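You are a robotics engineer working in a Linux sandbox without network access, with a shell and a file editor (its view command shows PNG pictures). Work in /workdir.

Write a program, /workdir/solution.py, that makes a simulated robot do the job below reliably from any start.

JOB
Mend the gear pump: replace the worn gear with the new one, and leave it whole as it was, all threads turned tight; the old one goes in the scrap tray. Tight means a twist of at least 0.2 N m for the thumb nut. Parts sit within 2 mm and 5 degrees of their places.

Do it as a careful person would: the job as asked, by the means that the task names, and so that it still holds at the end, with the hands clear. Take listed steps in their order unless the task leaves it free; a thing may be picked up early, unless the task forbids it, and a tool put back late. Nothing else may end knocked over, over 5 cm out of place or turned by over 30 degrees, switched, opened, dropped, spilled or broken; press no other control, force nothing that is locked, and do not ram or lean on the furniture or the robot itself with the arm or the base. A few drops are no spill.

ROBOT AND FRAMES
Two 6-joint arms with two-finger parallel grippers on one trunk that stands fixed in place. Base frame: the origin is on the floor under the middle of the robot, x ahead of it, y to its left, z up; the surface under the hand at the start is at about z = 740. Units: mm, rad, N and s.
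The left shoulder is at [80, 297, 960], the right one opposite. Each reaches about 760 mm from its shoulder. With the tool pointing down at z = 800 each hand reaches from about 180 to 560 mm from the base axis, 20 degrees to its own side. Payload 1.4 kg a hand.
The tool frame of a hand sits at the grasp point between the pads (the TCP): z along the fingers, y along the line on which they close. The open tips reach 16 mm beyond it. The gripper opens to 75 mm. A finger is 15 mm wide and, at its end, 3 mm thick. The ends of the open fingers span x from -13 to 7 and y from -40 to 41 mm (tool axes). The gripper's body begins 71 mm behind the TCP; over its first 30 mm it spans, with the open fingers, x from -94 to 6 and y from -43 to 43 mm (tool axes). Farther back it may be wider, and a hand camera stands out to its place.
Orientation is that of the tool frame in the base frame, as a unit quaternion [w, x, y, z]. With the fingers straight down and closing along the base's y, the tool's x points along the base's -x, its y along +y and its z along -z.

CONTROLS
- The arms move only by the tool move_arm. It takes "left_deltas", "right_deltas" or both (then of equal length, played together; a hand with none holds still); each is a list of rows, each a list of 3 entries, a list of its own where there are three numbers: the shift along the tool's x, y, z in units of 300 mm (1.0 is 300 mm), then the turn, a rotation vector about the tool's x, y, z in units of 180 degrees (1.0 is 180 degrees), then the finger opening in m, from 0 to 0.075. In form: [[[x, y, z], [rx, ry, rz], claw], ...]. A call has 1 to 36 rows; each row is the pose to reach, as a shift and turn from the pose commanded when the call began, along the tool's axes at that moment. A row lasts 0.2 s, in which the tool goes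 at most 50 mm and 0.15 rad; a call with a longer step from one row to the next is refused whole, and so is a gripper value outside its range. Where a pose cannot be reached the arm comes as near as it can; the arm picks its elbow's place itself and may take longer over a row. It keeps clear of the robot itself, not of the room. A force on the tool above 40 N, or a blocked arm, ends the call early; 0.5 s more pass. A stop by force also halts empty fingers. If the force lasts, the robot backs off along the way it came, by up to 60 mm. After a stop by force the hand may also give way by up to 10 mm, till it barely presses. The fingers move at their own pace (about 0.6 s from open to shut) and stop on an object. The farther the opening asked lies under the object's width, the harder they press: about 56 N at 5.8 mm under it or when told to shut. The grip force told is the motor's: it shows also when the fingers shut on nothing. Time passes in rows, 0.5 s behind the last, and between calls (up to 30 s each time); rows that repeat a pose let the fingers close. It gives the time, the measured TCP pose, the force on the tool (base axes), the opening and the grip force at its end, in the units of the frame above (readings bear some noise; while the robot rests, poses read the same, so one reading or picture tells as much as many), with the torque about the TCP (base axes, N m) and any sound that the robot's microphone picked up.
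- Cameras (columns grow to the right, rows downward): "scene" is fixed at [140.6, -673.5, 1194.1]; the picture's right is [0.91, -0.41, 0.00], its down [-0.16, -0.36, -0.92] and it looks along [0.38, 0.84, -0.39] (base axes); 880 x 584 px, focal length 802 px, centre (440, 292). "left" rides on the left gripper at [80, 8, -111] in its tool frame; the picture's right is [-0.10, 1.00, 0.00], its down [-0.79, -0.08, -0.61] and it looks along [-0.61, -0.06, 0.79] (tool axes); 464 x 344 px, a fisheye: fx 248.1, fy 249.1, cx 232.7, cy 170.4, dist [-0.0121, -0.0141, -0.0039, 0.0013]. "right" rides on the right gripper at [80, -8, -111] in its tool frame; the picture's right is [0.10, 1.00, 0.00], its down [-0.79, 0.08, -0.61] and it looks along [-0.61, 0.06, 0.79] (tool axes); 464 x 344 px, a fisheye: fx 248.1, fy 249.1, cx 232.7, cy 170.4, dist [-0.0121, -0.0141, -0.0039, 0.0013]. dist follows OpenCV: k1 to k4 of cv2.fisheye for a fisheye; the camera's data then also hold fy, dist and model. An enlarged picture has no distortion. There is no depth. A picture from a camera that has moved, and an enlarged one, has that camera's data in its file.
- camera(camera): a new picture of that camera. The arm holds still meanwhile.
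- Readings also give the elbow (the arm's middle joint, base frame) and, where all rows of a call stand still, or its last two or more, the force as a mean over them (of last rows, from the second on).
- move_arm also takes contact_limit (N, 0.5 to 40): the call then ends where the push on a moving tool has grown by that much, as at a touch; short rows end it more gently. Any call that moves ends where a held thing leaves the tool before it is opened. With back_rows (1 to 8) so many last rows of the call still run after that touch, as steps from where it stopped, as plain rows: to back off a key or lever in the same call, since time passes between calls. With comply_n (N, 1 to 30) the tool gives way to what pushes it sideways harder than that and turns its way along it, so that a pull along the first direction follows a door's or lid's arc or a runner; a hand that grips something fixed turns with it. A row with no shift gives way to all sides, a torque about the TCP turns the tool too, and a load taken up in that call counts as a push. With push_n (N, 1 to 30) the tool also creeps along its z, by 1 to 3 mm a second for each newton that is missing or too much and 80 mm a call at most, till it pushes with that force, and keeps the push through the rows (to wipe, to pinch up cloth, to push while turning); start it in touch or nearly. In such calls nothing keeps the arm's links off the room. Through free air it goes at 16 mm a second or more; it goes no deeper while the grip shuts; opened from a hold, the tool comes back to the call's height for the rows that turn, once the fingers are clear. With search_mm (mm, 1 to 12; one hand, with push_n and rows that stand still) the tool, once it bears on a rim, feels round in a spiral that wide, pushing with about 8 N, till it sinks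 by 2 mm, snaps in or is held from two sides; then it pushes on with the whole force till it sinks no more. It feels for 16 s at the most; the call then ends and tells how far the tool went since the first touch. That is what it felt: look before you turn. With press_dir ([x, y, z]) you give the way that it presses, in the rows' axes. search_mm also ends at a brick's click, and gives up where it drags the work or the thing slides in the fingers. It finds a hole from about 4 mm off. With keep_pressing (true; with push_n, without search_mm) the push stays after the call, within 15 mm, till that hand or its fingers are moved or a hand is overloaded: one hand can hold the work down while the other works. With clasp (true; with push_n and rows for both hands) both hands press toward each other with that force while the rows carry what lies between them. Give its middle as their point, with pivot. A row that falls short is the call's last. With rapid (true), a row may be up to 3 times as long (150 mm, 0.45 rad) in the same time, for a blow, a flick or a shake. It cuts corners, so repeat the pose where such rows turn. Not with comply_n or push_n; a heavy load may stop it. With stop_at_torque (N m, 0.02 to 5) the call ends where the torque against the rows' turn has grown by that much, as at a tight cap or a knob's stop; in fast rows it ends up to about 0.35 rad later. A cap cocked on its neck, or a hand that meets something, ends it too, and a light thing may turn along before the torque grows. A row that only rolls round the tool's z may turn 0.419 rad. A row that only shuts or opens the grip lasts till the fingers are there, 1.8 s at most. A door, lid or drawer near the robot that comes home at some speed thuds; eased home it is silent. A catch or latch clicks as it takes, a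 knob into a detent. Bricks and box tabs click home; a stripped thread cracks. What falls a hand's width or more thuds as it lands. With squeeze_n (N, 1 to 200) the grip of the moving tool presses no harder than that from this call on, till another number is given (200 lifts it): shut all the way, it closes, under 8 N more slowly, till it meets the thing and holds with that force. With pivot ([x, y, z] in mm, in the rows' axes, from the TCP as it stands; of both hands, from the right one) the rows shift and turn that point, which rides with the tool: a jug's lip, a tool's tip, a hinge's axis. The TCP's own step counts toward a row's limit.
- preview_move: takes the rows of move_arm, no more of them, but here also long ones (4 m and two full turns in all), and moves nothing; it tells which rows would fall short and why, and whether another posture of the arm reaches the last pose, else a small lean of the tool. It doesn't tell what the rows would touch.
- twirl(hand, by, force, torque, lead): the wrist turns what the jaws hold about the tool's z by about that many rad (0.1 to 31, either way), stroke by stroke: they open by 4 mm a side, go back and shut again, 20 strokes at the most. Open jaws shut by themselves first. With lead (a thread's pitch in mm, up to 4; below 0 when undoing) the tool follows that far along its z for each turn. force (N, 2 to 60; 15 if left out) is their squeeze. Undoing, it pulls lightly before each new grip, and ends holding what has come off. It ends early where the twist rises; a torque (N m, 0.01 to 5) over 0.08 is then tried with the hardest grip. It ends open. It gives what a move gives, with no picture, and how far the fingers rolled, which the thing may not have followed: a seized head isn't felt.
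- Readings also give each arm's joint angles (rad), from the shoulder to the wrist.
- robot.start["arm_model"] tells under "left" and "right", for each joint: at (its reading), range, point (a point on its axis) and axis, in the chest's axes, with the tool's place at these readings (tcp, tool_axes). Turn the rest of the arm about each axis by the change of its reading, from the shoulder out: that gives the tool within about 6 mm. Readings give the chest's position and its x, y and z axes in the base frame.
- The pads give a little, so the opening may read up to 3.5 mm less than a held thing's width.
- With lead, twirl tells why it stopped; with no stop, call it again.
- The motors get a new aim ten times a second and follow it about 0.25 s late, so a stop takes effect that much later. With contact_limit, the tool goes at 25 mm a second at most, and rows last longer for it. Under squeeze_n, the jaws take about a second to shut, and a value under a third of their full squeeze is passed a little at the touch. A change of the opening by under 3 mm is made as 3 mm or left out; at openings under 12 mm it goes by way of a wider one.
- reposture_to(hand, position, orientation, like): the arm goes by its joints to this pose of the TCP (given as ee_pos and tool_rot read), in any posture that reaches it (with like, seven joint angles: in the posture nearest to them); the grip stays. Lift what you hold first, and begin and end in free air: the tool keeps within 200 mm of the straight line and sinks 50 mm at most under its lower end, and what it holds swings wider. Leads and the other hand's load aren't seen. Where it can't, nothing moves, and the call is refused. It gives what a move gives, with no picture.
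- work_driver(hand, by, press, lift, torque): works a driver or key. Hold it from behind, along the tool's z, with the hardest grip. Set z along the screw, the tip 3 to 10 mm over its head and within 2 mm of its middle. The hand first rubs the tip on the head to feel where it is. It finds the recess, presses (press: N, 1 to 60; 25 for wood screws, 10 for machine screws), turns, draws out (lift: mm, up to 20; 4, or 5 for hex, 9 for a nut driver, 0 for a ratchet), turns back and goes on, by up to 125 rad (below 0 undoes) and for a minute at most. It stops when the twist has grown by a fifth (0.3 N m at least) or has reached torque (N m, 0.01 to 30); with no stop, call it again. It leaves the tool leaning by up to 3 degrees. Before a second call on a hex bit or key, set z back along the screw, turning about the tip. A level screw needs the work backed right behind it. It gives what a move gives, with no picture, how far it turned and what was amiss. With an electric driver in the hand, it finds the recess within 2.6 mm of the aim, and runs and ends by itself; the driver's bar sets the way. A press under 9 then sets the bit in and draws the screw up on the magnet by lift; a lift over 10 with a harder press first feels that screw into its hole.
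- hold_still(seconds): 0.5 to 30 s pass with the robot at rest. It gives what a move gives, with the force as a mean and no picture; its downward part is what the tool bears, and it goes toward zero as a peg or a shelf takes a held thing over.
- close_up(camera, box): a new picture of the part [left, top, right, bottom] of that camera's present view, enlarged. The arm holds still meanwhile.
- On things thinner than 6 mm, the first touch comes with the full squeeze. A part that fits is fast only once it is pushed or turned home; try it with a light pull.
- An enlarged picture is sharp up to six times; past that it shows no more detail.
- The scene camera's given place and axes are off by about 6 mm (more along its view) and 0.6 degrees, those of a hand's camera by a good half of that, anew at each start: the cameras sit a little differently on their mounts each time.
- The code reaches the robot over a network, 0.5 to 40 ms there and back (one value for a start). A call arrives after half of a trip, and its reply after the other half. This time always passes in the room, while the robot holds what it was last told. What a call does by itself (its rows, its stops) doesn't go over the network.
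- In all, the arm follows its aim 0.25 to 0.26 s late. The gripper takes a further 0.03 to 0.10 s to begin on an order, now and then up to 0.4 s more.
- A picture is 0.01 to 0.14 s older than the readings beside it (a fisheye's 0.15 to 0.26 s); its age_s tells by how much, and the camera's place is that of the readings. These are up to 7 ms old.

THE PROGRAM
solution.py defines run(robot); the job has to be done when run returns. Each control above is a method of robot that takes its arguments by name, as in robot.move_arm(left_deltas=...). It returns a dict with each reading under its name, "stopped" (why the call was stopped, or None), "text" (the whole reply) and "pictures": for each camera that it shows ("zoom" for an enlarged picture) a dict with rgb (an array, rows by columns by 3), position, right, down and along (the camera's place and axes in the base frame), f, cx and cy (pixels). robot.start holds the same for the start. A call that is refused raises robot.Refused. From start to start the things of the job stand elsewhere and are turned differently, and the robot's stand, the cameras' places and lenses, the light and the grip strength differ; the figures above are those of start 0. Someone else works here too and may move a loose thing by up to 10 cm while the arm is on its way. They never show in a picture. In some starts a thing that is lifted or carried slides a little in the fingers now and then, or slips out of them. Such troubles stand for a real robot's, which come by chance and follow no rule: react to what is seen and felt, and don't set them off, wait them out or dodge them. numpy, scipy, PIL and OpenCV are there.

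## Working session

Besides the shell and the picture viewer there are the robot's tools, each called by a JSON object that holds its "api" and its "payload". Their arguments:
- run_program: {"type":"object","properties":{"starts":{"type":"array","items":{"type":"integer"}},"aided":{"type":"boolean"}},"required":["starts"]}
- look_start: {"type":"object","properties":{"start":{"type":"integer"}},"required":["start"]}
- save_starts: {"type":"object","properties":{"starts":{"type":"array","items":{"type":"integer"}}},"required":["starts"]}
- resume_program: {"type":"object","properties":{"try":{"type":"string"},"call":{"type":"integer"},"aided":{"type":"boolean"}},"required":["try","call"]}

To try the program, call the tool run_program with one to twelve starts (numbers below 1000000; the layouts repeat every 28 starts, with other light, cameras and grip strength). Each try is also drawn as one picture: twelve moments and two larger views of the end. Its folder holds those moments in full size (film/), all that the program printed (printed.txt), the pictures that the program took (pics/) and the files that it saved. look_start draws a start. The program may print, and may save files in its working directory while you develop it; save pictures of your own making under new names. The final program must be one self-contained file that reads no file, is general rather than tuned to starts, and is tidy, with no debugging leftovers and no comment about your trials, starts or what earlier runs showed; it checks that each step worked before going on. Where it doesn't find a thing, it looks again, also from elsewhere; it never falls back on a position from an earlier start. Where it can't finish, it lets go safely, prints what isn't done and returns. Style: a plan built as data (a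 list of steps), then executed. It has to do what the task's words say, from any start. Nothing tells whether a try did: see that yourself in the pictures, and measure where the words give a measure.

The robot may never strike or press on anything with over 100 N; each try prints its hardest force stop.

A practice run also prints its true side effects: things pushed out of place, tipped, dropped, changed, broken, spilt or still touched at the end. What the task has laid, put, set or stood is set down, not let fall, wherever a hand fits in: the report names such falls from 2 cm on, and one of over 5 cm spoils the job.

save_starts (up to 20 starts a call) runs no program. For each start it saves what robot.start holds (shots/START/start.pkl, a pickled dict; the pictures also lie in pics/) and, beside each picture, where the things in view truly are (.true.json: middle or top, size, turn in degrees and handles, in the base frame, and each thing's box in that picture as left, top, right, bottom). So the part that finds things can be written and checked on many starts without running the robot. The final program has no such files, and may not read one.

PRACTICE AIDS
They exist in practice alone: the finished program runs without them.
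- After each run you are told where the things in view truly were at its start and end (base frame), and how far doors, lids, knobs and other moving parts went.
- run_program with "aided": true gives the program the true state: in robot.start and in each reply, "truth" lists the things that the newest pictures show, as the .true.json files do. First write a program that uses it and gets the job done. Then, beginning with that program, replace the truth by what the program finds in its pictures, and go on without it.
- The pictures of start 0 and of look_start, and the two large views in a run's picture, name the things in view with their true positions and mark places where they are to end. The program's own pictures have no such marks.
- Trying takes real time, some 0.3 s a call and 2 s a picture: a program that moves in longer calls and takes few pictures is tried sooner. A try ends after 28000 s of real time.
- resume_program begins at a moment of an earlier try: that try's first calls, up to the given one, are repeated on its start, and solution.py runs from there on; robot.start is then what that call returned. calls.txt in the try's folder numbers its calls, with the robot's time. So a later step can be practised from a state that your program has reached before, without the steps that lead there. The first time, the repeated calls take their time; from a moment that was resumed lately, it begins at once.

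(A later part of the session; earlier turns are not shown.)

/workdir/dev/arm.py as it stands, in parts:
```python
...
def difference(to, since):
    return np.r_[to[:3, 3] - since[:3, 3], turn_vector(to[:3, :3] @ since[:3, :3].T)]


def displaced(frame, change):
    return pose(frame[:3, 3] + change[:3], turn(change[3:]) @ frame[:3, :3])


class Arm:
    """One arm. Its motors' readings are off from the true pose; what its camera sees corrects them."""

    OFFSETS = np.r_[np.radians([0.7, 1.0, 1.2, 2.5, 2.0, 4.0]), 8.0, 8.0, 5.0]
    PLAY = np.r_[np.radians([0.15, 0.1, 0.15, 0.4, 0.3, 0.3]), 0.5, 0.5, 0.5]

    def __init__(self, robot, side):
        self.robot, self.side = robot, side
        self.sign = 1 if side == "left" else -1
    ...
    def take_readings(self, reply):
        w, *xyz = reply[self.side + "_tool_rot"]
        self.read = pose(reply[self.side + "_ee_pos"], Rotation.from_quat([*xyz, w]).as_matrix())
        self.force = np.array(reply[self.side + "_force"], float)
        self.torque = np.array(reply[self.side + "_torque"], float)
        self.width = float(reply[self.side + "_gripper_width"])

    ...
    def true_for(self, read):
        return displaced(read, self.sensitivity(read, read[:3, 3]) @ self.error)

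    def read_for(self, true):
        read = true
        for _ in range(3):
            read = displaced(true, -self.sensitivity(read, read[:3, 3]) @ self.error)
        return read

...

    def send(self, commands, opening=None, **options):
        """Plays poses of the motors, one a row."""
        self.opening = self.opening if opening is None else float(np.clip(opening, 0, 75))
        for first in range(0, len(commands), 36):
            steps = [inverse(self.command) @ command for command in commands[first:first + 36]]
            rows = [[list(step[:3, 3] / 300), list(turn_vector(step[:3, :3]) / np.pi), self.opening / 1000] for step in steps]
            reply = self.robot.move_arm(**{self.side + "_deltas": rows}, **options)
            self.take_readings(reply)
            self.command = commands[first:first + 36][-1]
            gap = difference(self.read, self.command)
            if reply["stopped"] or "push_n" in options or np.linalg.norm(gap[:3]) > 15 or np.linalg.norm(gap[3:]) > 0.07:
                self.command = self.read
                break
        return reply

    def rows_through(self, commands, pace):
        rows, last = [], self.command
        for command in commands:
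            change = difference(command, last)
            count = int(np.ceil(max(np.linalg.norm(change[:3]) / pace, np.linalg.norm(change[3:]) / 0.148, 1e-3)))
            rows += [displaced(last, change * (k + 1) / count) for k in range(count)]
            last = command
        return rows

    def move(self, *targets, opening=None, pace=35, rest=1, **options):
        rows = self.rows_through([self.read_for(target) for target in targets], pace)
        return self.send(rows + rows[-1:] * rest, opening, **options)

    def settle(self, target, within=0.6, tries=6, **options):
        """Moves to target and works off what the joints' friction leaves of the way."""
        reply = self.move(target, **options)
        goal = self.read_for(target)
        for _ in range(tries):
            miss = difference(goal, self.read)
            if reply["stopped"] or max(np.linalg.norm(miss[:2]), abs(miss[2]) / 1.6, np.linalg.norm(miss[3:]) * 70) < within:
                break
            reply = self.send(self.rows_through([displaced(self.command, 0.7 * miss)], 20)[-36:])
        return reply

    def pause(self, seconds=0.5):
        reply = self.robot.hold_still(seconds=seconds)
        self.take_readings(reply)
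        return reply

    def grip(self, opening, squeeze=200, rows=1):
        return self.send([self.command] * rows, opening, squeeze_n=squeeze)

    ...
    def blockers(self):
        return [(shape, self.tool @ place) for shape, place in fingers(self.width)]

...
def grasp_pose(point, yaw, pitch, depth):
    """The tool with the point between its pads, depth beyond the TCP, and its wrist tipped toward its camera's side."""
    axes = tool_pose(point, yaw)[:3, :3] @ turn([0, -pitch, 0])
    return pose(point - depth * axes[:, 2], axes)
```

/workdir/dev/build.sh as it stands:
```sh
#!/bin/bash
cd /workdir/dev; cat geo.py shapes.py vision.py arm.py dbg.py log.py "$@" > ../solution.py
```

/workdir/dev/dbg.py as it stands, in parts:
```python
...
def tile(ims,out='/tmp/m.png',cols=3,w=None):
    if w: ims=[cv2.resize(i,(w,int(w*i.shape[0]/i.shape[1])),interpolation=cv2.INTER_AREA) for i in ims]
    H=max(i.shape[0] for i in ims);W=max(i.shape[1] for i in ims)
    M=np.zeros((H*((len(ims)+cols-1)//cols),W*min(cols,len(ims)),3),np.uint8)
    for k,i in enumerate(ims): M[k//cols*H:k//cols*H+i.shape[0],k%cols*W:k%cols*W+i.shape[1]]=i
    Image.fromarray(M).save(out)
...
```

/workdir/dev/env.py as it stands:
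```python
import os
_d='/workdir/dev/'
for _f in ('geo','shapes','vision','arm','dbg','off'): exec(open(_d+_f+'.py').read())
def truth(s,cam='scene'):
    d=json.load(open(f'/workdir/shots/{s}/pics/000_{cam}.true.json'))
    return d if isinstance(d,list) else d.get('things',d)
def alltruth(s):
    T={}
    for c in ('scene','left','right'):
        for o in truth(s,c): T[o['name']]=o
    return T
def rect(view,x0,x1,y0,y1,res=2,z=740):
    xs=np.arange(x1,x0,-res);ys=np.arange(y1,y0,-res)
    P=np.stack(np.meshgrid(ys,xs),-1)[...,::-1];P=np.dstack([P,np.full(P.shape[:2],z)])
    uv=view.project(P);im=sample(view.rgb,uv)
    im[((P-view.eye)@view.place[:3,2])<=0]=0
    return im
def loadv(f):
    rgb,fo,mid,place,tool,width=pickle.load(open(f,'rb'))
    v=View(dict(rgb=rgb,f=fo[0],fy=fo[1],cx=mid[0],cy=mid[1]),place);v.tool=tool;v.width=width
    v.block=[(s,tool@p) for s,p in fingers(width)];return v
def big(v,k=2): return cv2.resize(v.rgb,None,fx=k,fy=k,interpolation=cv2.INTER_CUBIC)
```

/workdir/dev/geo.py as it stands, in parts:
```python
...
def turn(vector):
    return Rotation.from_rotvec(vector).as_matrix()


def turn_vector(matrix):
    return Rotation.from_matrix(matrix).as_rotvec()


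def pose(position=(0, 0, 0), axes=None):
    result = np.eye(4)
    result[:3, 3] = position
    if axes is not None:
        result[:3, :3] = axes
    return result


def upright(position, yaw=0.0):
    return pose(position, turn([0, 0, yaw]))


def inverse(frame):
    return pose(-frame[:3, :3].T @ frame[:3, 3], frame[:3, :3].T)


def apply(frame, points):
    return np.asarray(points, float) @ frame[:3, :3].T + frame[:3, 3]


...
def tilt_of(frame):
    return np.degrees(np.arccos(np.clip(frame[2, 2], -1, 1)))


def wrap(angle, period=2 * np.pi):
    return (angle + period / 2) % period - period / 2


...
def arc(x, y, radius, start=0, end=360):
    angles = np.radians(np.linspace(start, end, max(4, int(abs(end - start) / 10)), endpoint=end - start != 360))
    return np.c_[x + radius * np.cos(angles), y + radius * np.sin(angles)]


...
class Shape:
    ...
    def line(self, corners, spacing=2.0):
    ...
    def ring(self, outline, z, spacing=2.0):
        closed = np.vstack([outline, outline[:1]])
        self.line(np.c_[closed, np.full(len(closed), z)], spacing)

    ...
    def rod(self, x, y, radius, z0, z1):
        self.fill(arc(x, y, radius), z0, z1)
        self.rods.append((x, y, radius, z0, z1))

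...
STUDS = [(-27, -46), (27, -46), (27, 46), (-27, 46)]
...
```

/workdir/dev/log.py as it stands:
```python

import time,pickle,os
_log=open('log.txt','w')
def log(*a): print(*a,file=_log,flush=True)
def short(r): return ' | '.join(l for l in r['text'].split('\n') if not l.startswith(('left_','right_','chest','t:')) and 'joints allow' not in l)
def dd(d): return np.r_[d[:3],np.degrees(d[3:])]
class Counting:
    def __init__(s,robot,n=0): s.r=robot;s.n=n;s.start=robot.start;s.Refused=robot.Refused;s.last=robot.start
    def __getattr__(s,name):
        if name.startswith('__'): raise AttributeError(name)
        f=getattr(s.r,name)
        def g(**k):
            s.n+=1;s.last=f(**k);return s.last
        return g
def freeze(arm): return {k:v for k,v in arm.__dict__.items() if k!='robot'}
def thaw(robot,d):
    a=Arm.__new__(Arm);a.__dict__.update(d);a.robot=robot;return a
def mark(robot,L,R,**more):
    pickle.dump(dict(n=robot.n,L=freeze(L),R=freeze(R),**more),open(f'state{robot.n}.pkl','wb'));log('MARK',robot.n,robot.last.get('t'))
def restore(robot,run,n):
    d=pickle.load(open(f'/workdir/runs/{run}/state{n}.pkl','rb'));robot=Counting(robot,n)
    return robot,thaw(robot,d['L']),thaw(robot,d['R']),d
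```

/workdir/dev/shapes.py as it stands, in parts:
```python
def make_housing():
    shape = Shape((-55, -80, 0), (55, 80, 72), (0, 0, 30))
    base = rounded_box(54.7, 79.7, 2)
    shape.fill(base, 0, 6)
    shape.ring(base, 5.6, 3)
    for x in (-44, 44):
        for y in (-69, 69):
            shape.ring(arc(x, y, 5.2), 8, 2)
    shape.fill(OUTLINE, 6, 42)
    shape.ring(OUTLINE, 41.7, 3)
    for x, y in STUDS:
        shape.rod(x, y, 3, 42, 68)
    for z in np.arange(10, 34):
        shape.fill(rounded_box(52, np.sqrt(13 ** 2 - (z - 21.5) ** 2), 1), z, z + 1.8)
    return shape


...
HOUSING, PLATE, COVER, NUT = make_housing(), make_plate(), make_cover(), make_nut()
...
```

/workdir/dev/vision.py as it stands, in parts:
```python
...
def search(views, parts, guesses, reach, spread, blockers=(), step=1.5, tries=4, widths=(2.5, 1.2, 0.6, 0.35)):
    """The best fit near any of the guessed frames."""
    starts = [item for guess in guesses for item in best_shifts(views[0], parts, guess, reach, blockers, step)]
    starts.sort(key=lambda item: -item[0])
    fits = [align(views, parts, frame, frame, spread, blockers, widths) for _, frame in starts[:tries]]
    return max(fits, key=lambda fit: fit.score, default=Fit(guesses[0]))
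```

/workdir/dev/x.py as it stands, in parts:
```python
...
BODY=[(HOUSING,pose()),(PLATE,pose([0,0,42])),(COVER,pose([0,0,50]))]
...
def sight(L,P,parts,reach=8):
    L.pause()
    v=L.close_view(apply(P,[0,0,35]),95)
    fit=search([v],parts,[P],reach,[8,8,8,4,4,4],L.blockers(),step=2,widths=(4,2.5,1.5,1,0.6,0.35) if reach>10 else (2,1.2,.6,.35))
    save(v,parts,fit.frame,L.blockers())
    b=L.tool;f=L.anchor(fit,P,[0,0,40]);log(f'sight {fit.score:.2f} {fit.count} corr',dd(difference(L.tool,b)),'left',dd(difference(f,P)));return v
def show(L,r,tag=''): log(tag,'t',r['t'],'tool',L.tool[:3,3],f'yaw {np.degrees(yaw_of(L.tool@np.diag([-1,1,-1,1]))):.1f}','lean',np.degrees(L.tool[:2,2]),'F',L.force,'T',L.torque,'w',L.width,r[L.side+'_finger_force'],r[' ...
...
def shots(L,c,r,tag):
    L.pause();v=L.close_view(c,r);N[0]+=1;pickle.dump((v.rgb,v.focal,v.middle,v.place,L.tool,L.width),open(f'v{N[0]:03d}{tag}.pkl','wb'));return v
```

```bash
cd /workdir; python3 - <<'E'
s=open('dev/arm.py').read()
a=s.index('    def send(');b=s.index('    def pause(')
s=s[:a]+'''    def send(self, commands, opening=None, **options):
        """Plays poses of the motors, one a row."""
        self.opening = self.opening if opening is None else float(np.clip(opening, 0, 75))
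        for first in range(0, len(commands), 36):
            way = [self.command] + commands[first:first + 36]
            steps = [inverse(self.command) @ command for command in way[1:]]
            rows = [[list(step[:3, 3] / 300), list(turn_vector(step[:3, :3]) / np.pi), self.opening / 1000] for step in steps]
            reply = self.robot.move_arm(**{self.side + "_deltas": rows}, **options)
            self.take_readings(reply)
            gap = difference(self.read, way[-1])
            if reply["stopped"] or np.linalg.norm(gap[:3]) > 25 or np.linalg.norm(gap[3:]) > 0.2:
                self.command = nearest_on(way, self.read)
                break
            self.command = self.read if "push_n" in options else way[-1]
        return reply

    def heading(self, frame):
        """The hand's yaw, counted within the range of its wrist."""
        out = frame[:2, 3] - self.base[:2]
        middle = np.arctan2(out[1], out[0])
        return middle + wrap(np.arctan2(-frame[0, 1], frame[1, 1]) - middle)

    def way(self, start, end, pace, depth):
        """True poses, a row apart, that take the point at depth along a straight line."""
        points = [apply(frame, [0, 0, depth]) for frame in (start, end)]
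        yaws = [self.heading(frame) for frame in (start, end)]
        tips = [turn([0, 0, -yaw]) @ frame[:3, :3] for yaw, frame in zip(yaws, (start, end))]
        tipping = turn_vector(tips[1] @ tips[0].T)
        angle = np.hypot(yaws[1] - yaws[0], np.linalg.norm(tipping))
        count = int(np.ceil(max(np.linalg.norm(points[1] - points[0]) / pace, angle / 0.14, 1e-3)))
        poses = []
        for share in np.arange(1, count + 1) / count:
            axes = turn([0, 0, yaws[0] + share * (yaws[1] - yaws[0])]) @ turn(share * tipping) @ tips[0]
            poses.append(pose(points[0] + share * (points[1] - points[0]) - depth * axes[:, 2], axes))
        return poses

    def move(self, *targets, opening=None, pace=30, depth=0, **options):
        start = self.command
        poses = [self.true_for(start)]
        for target in targets:
            poses += self.way(poses[-1], target, pace, depth)
        rows = [self.read_for(frame) for frame in poses[1:]]
        reply = self.send(rows + rows[-1:], opening, **options)
        if not options and not reply["stopped"] and np.linalg.norm(difference(self.command, start)[:3]) > 40:
            self.command = displaced(self.command, 0.3 * difference(self.read, self.command))
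        return reply

    def settle(self, target, within=0.5, height=1.0, tries=6, **options):
        """Moves to target and works off what the joints' friction leaves of the way."""
        reply = self.move(target, **options)
        goal = self.read_for(target)
        for _ in range(tries):
            miss = difference(goal, self.read)
            if abs(miss[2]) < height:
                miss[2] = 0
            if reply["stopped"] or max(np.linalg.norm(miss[:3]), np.linalg.norm(miss[3:]) * 70) < within:
                break
            reply = self.send([displaced(self.command, 0.7 * miss / max(1, np.linalg.norm(miss[3:]) / 0.1))])
            self.command = goal
        return reply

'''+s[b:]
s=s.replace('''class Arm:''','''def nearest_on(way, frame):
    """The pose on a way of poses that is nearest to frame."""
    weights, poses = np.array([1, 1, 1, 60, 60, 60]) ** 2, []
    for start, end in zip(way, way[1:]):
        step = difference(end, start)
        share = (difference(frame, start) * weights) @ step / ((step * weights) @ step + 1e-9)
        poses.append(displaced(start, np.clip(share, 0, 1) * step))
    return min(poses, key=lambda item: difference(frame, item) ** 2 @ weights)


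class Arm:''')
open('dev/arm.py','w').write(s)
s=open('dev/shapes.py').read()
s=s.replace('''        shape.rod(x, y, 3, 42, 68)''','''        shape.rod(x, y, 3, 42, 69.5)
        shape.ring(arc(x, y, 2), 70, 1)''')
open('dev/shapes.py','w').write(s)
E
cat > /tmp/e.py <<'E'
def run(robot):
    robot,L,R,d=restore(robot,'010_start0',457);P=d['P'];th=np.radians(15)
    for k,(dx,dy) in ((1,(-4,1)),(3,(0,0))):
        n=apply(P,[*STUDS[k],0])
        G=lambda y,z:grasp_pose(n+[dx*1.3,dy,z+77.5+6],y,th,9.5)
        L.move(G(1.57,40),opening=38);sight(L,P,BODY)
        show(L,L.settle(G(1.57,0),pace=15));L.grip(0,30)
        show(L,L.move(G(1.57,45),pace=5,contact_limit=15),'up')
        v=shots(L,n+[0,0,105],45,'held')
        fit=search([v],[(NUT,pose())],[pose(n+[0,0,58+6+43])],6,[3,3,3,15,15,1],L.blockers());log('nut',fit.score,fit.frame[:3,3]-n,tilt_of(fit.frame))
        hold=inverse(L.tool)@fit.frame
        spot=apply(P,[-120+45*k,130,0])
        H=lambda z:upright(spot+[0,0,z],-1.57)@inverse(hold)
        L.move(H(100),H(12))
        show(L,L.move(H(-4),pace=2,contact_limit=5),'down');L.grip(40);L.move(H(110))
    mark(robot,L,R,P=P)
    G=lambda z,y=1.5708,p=(0,0):grasp_pose(apply(P,[*p,z]),y,th,9.5)
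    L.move(G(110),opening=45);sight(L,P,BODY);L.move(G(85));sight(L,P,BODY)
    show(L,L.settle(G(66),pace=10));show(L,L.grip(0,30),'cover')
    show(L,L.move(G(66+45),pace=3,contact_limit=15),'up');shots(L,apply(P,[0,0,75]),80,'cover')
    L.move(G(150),G(150,p=(-100,230)),G(66-50+12,p=(-100,230)));shots(L,apply(P,[-100,230,20]),80,'coverheld')
    show(L,L.move(G(66-50-5,p=(-100,230)),pace=2,contact_limit=5),'down');L.grip(45);L.move(G(70,p=(-100,230)));shots(L,apply(P,[-100,230,10]),80,'coverparked')
    L.move(G(150,p=(-100,230)),G(130),opening=75);sight(L,P,BODY[:2]);shots(L,apply(P,[0,0,50]),65,'plate')
    mark(robot,L,R,P=P)
    L.move(G(85));sight(L,P,BODY[:2]);shots(L,apply(P,[0,0,50]),65,'plate')
    show(L,L.settle(G(50),pace=10));show(L,L.grip(0,30),'plate')
    show(L,L.move(G(50+45),pace=3,contact_limit=15),'up');shots(L,apply(P,[0,0,65]),80,'plateheld')
    L.move(G(150),G(150,p=(0,230)),G(8+12,p=(0,230)));shots(L,apply(P,[0,230,20]),80,'plateheld')
    show(L,L.move(G(8-5,p=(0,230)),pace=2,contact_limit=5),'down');L.grip(75);L.move(G(70,p=(0,230)));shots(L,apply(P,[0,230,10]),80,'plateparked')
    L.move(G(150,p=(0,230)),G(130))
    mark(robot,L,R,P=P)
    for y,z,p,t in ((1.57,100,(0,0),th),(0,100,(0,0),th),(0,100,(75,0),-.1),(-1.57,100,(0,0),th)):
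        L.move(grasp_pose(apply(P,[*p,z]),y,t,0));sight(L,P,BODY[:1]);shots(L,apply(P,[0,0,45]),55,'in')
    mark(robot,L,R,P=P)
E
dev/build.sh x.py /tmp/e.py
```

```text
(no output)
```

{"api": "resume_program", "payload": {"try": "010_start0", "call": 457, "aided": true}}

```text
start 0: the program ran to its end; ended at 1373 s after 98 calls; force stops 0; side effects: none; picture: runs/011_start0/film.png
truly, at the start (base frame, mm): new gear middle [500.0, 56.0, 768.0], turned -120.0 degrees; beige wear plate middle [438.0, 230.0, 786.0], turned -90.0 degrees; pump cover middle [438.0, 230.0, 801.0], turned -90.0 degrees; thumb nut middle [411.0, 276.0, 810.0], turned -90.0 degrees; thumb nut middle [465.0, 276.0, 810.0], turned -90.0 degrees; thumb nut middle [411.0, 184.0, 810.0], turned -90.0 degrees; thumb nut middle [465.0, 184.0, 810.0], turned -90.0 degrees; scrap top [538.0, -150.0, 744.0], turned -90.0 degrees; gear holder middle [418.0, 10.0, 749.0], turned -90.0 degrees; scrap tray middle [538.0, -150.0, 754.0], turned -90.0 degrees; leaflet middle [685.0, 147.0, 873.0], turned -90.0 degrees
truly, at the end (base frame, mm): steel gear middle [438.0, 248.0, 778.0], turned -90.0 degrees; new gear middle [500.0, 56.0, 768.0], turned -120.0 degrees; beige wear plate middle [438.0, 455.0, 744.0], turned -89.0 degrees; pump cover middle [335.0, 454.0, 751.0], turned -90.0 degrees; thumb nut middle [458.0, 355.0, 752.0], turned -111.0 degrees; thumb nut middle [401.0, 357.0, 752.0], turned -147.0 degrees; thumb nut middle [317.0, 357.0, 752.0], turned 14.0 degrees; thumb nut middle [366.0, 358.0, 752.0], turned 30.0 degrees; worn gear middle [438.0, 212.0, 778.0], turned -75.0 degrees; scrap top [538.0, -150.0, 744.0], turned -90.0 degrees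; gear holder middle [418.0, 10.0, 749.0], turned -90.0 degrees; leaflet middle [685.0, 147.0, 873.0], turned -90.0 degrees; green lead middle [359.0, -488.0, 743.0]; green plug middle [477.0, -514.0, 747.0], turned -90.0 degrees; scrap tray middle [538.0, -150.0, 754.0], turned -90.0 degrees; yellow plug middle [474.0, -566.0, 747.0], turned -90.0 degrees
```

```bash
cd /workdir; cut -c1-200 runs/011_start0/log.txt; cat > /tmp/a.py <<'E'
exec(open('/workdir/dev/env.py').read())
fs=sorted(glob.glob('/workdir/runs/011_start0/v*.pkl'));print([f[-20:] for f in fs])
tile([big(loadv(f),1) for f in fs[2:]],cols=4)
E
python3 /tmp/a.py
```

```text
sight 0.52 581 corr [ 0.53  0.5   0.16 -0.03  0.09  0.02] left [ 0.08  0.08 -0.01  0.11 -0.16 -0.02]
 t 1264.6 tool [459.78 182.54 832.12] yaw 89.9 lean [ 0.07 14.97] F [-1.   1.2  1.4] T [-0.05 -0.01 -0.01] w 37.9 0.0 None 
up t 1268.4 tool [457.73 183.09 869.95] yaw 89.8 lean [-1.04 15.25] F [-2.   1.  -2.7] T [-0.03 -0.03 -0.02] w 26.0 27.3 None 
nut 0.7713372246968669 [ -0.73  -0.79 105.05] 20.254205799551674
down t 1275.2 tool [360.16 358.97 769.22] yaw -2.7 lean [19.51 19.71] F [-0.4 -0.2  0.4] T [0.02 0.02 0.  ] w 26.0 27.0 stopped in row 8 (left hand): the force on the tool changed by as much as was as
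sight 0.47 596 corr [-0.77  0.14  1.52 -0.42 -0.    0.09] left [-0.17  0.41 -0.2   0.53  0.31  0.06]
 t 1284.3 tool [411.21 273.27 833.25] yaw 89.8 lean [ 0.31 14.83] F [2.6 0.  1.6] T [ 0.02  0.04 -0.02] w 37.1 0.1 None 
up t 1288.1 tool [409.07 272.88 870.61] yaw 89.8 lean [-0.72 14.72] F [-0.2  0.3 -1.4] T [-0.05 -0.02 -0.02] w 24.8 25.9 None 
nut 0.7035018102307845 [ -2.52  -4.07 106.97] 3.9005639280798348
down t 1294.4 tool [451.55 358.79 769.23] yaw 0.2 lean [17.93 -0.15] F [0.3 0.  0. ] T [0.04 0.03 0.02] w 24.8 26.3 stopped in row 5 (left hand): the force on the tool changed by as much as was asked;
MARK 484 1296.8
sight 0.54 607 corr [ 0.55 -0.16 -1.23  0.22 -0.16 -0.06] left [-0.08 -0.03  0.12 -0.02  0.13  0.03]
sight 0.55 532 corr [ 0.38 -1.01 -0.34 -0.03 -0.05 -0.11] left [-0.   -0.01  0.04 -0.02 -0.01  0.03]
 t 1309.2 tool [438.27 227.11 816.29] yaw 90.0 lean [-0.01 14.83] F [-0.9  1.1  3.3] T [-0.02 -0.05 -0.03] w 44.8 0.0 None 
cover t 1310.9 tool [438.36 226.91 816.3 ] yaw 90.1 lean [ 0.14 14.67] F [-0.9  0.6  4.1] T [-0.02 -0.26  0.  ] w 25.9 28.9 None 
up t 1314.6 tool [431.36 228.27 839.15] yaw 89.9 lean [-2.   15.02] F [-0.2  0.1 -5.5] T [-0.03 -0.03 -0.01] w 25.9 28.8 None 
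down t 1321.7 tool [331.59 454.48 769.56] yaw 90.2 lean [-1.11 14.36] F [-0.6 -0.5 -0.5] T [ 0.11 -0.07 -0.04] w 25.9 29.2 stopped in row 3 (left hand): the force on the tool changed by as much as was
sight 0.65 565 corr [-0.2   1.15 -0.12  0.09  0.13  0.16] left [ 0.04  0.09  0.04  0.16 -0.07 -0.02]
MARK 514 None
sight 0.64 540 corr [ 0.64 -0.37 -0.3  -0.12 -0.02 -0.01] left [ 0.07  0.07  0.08  0.13 -0.12  0.01]
 t 1337.4 tool [437.57 227.47 798.64] yaw 89.9 lean [-0.04 14.87] F [-1.1  0.4  0.5] T [-0.04  0.02  0.01] w 74.9 0.1 None 
plate t 1338.9 tool [437.15 227.47 797.84] yaw 89.8 lean [-0.11 14.95] F [1.  0.  0.4] T [-0.04  0.08  0.  ] w 55.9 27.5 None 
up t 1341.3 tool [436.66 227.67 798.04] yaw 89.9 lean [-0.36 15.03] F [-0.9 -0.2 -1. ] T [-0.02  0.14 -0.01] w 55.9 28.0 stopped in row 10 (left hand): the force on the tool changed by as much as was 
down t 1348.4 tool [435.7  457.02 768.66] yaw 89.8 lean [-0.46 15.12] F [-1.6  0.4  1. ] T [0.03 0.06 0.02] w 55.3 27.4 stopped in row 2 (left hand): the force on the tool changed by as much as was as
MARK 535 1354.4
sight 0.59 516 corr [-0.59 -1.59 -0.05 -0.06  0.15 -0.2 ] left [ 0.08 -0.05 -0.03 -0.12 -0.13  0.01]
sight 0.57 474 corr [-0.73 -0.16 -0.35  0.46  0.36 -0.03] left [ 0.37 -0.09  0.06 -0.2  -0.57 -0.02]
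sight 0.60 535 corr [ 2.17 -0.43  2.14  0.02 -0.49  0.11] left [-0.07 -0.04 -0.1  -0.07  0.1   0.01]
sight 0.59 497 corr [-1.13  0.76 -0.55  0.96 -0.04 -0.11] left [-0.09 -0.39  0.08 -0.7   0.19 -0.04]
MARK 555 None
['_start0/v002held.pkl', '_start0/v004held.pkl', 'start0/v007cover.pkl', 't0/v008coverheld.pkl', '/v009coverparked.pkl', 'start0/v011plate.pkl', 'start0/v013plate.pkl', 't0/v014plateheld.pkl', 't0/v015plateheld.pkl', '/v016plateparked.pkl', '11_start0/v018in.pkl', '11_start0/v020in.pkl', '11_start0/v022in.pkl', '11_start0/v024in.pkl']
```

View /tmp/m.png

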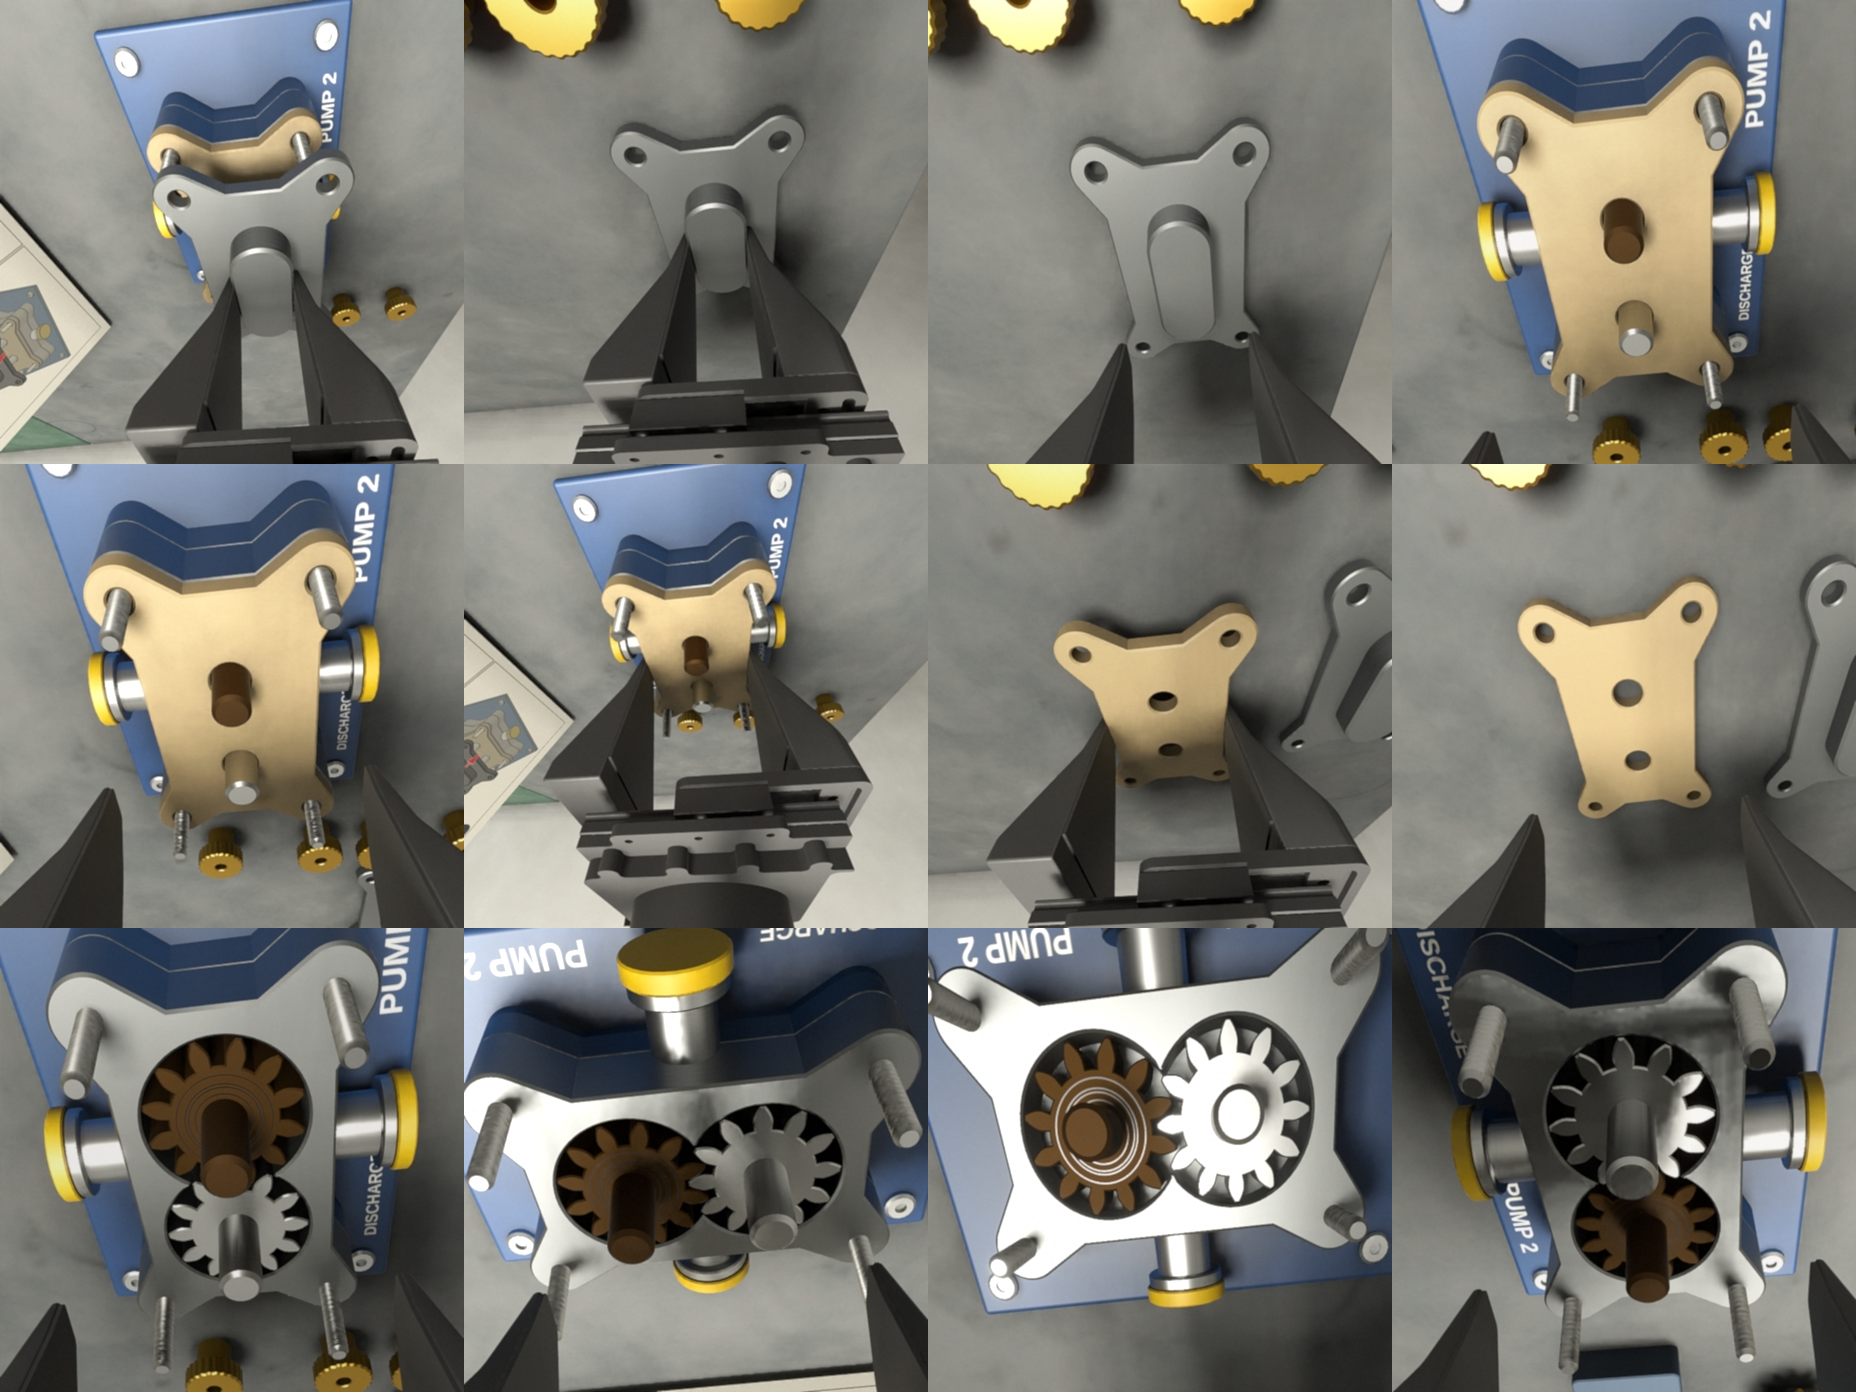

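```bash
cd /workdir; cat > /tmp/e.py <<'E'
def run(robot):
    L=Arm(robot,'left');D=[];rng=np.random.default_rng(1)
    def go(c,tag,**o):
        rows=L.way(L.command,c,30,0);r=L.send(rows+rows[-1:]*3,0,**o);D.append((tag,L.command,L.read,L.force,L.torque,r['left_joint angles'],r['stopped']));return r
    for x,y,yaw,p in ((330,430,0,.26),(400,450,1.5,.26),(430,420,-1,.1)):
        G=lambda z,d=(0,0):grasp_pose(np.array([x+d[0],y+d[1],740+z]),yaw,p,16)
        go(G(100),'free')
        for k in range(5): go(displaced(G(60),rng.normal(size=6)*[10,10,10,.08,.08,.08]),'free')
        go(G(15),'free')
        for z in (0,-8,-16,-26): go(G(z),'press')
        for k in range(5): go(displaced(G(-26),rng.normal(size=6)*[4,4,2,.04,.04,.06]),'press')
        go(G(20),'free')
        r=go(G(-20),'limit',contact_limit=4);log(short(r))
        go(L.command,'null');go(G(20),'free')
        go(G(5),'free');c=L.command;r=L.send([L.command]*10,push_n=6);D.append(('push',c,L.read,L.force,L.torque,0,0));log(short(r))
        go(L.command,'null');go(G(20),'free');go(G(100),'free')
    pickle.dump(D,open('D.pkl','wb'))
E
dev/build.sh x.py /tmp/e.py
```

```text
(no output)
```

{"api": "run_program", "payload": {"starts": [0,14], "aided": true}}

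```text
start 0: the program ran to its end; ended at 113 s after 75 calls; force stops 3, the hardest at 44 N; side effects: none; picture: runs/012_start0/film.png
truly, at the start (base frame, mm): new gear middle [500.0, 56.0, 768.0], turned -120.0 degrees; beige wear plate middle [438.0, 230.0, 786.0], turned -90.0 degrees; pump cover middle [438.0, 230.0, 801.0], turned -90.0 degrees; thumb nut middle [411.0, 276.0, 810.0], turned -90.0 degrees; thumb nut middle [465.0, 276.0, 810.0], turned -90.0 degrees; thumb nut middle [411.0, 184.0, 810.0], turned -90.0 degrees; thumb nut middle [465.0, 184.0, 810.0], turned -90.0 degrees; scrap top [538.0, -150.0, 744.0], turned -90.0 degrees; gear holder middle [418.0, 10.0, 749.0], turned -90.0 degrees; scrap tray middle [538.0, -150.0, 754.0], turned -90.0 degrees; leaflet middle [685.0, 147.0, 873.0], turned -90.0 degrees
truly, at the end (base frame, mm): new gear middle [500.0, 56.0, 768.0], turned -120.0 degrees; beige wear plate middle [438.0, 230.0, 786.0], turned -90.0 degrees; pump cover middle [438.0, 230.0, 801.0], turned -90.0 degrees; thumb nut middle [411.0, 276.0, 810.0], turned -90.0 degrees; thumb nut middle [465.0, 276.0, 810.0], turned -90.0 degrees; thumb nut middle [411.0, 184.0, 810.0], turned -90.0 degrees; thumb nut middle [465.0, 184.0, 810.0], turned -90.0 degrees; scrap top [538.0, -150.0, 744.0], turned -90.0 degrees; gear holder middle [418.0, 10.0, 749.0], turned -90.0 degrees; leaflet middle [685.0, 147.0, 873.0], turned -90.0 degrees; scrap tray middle [538.0, -150.0, 754.0], turned -90.0 degrees

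start 14: the program ran to its end; ended at 115 s after 75 calls; force stops 4, the hardest at 44 N; side effects: none; picture: runs/012_start14/film.png
truly, at the start (base frame, mm): new gear middle [283.0, 145.0, 768.0], turned -27.0 degrees; beige wear plate middle [388.0, 280.0, 786.0], turned -90.0 degrees; pump cover middle [388.0, 280.0, 801.0], turned -90.0 degrees; thumb nut middle [361.0, 326.0, 810.0], turned -90.0 degrees; thumb nut middle [415.0, 326.0, 810.0], turned -90.0 degrees; thumb nut middle [361.0, 234.0, 810.0], turned -90.0 degrees; thumb nut middle [415.0, 234.0, 810.0], turned -90.0 degrees; scrap top [488.0, -100.0, 744.0], turned -90.0 degrees; gear holder middle [368.0, 60.0, 749.0], turned -90.0 degrees; scrap tray middle [488.0, -100.0, 754.0], turned -90.0 degrees; leaflet middle [597.0, 271.0, 873.0], turned -74.0 degrees
truly, at the end (base frame, mm): new gear middle [283.0, 145.0, 768.0], turned -27.0 degrees; beige wear plate middle [388.0, 280.0, 786.0], turned -90.0 degrees; pump cover middle [388.0, 280.0, 801.0], turned -90.0 degrees; thumb nut middle [361.0, 326.0, 810.0], turned -90.0 degrees; thumb nut middle [415.0, 326.0, 810.0], turned -90.0 degrees; thumb nut middle [361.0, 234.0, 810.0], turned -90.0 degrees; thumb nut middle [415.0, 234.0, 810.0], turned -90.0 degrees; scrap top [488.0, -100.0, 744.0], turned -90.0 degrees; leaflet middle [603.0, 273.0, 873.0], turned -75.0 degrees; gear holder middle [368.0, 60.0, 749.0], turned -90.0 degrees; scrap tray middle [488.0, -100.0, 754.0], turned -90.0 degrees
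```

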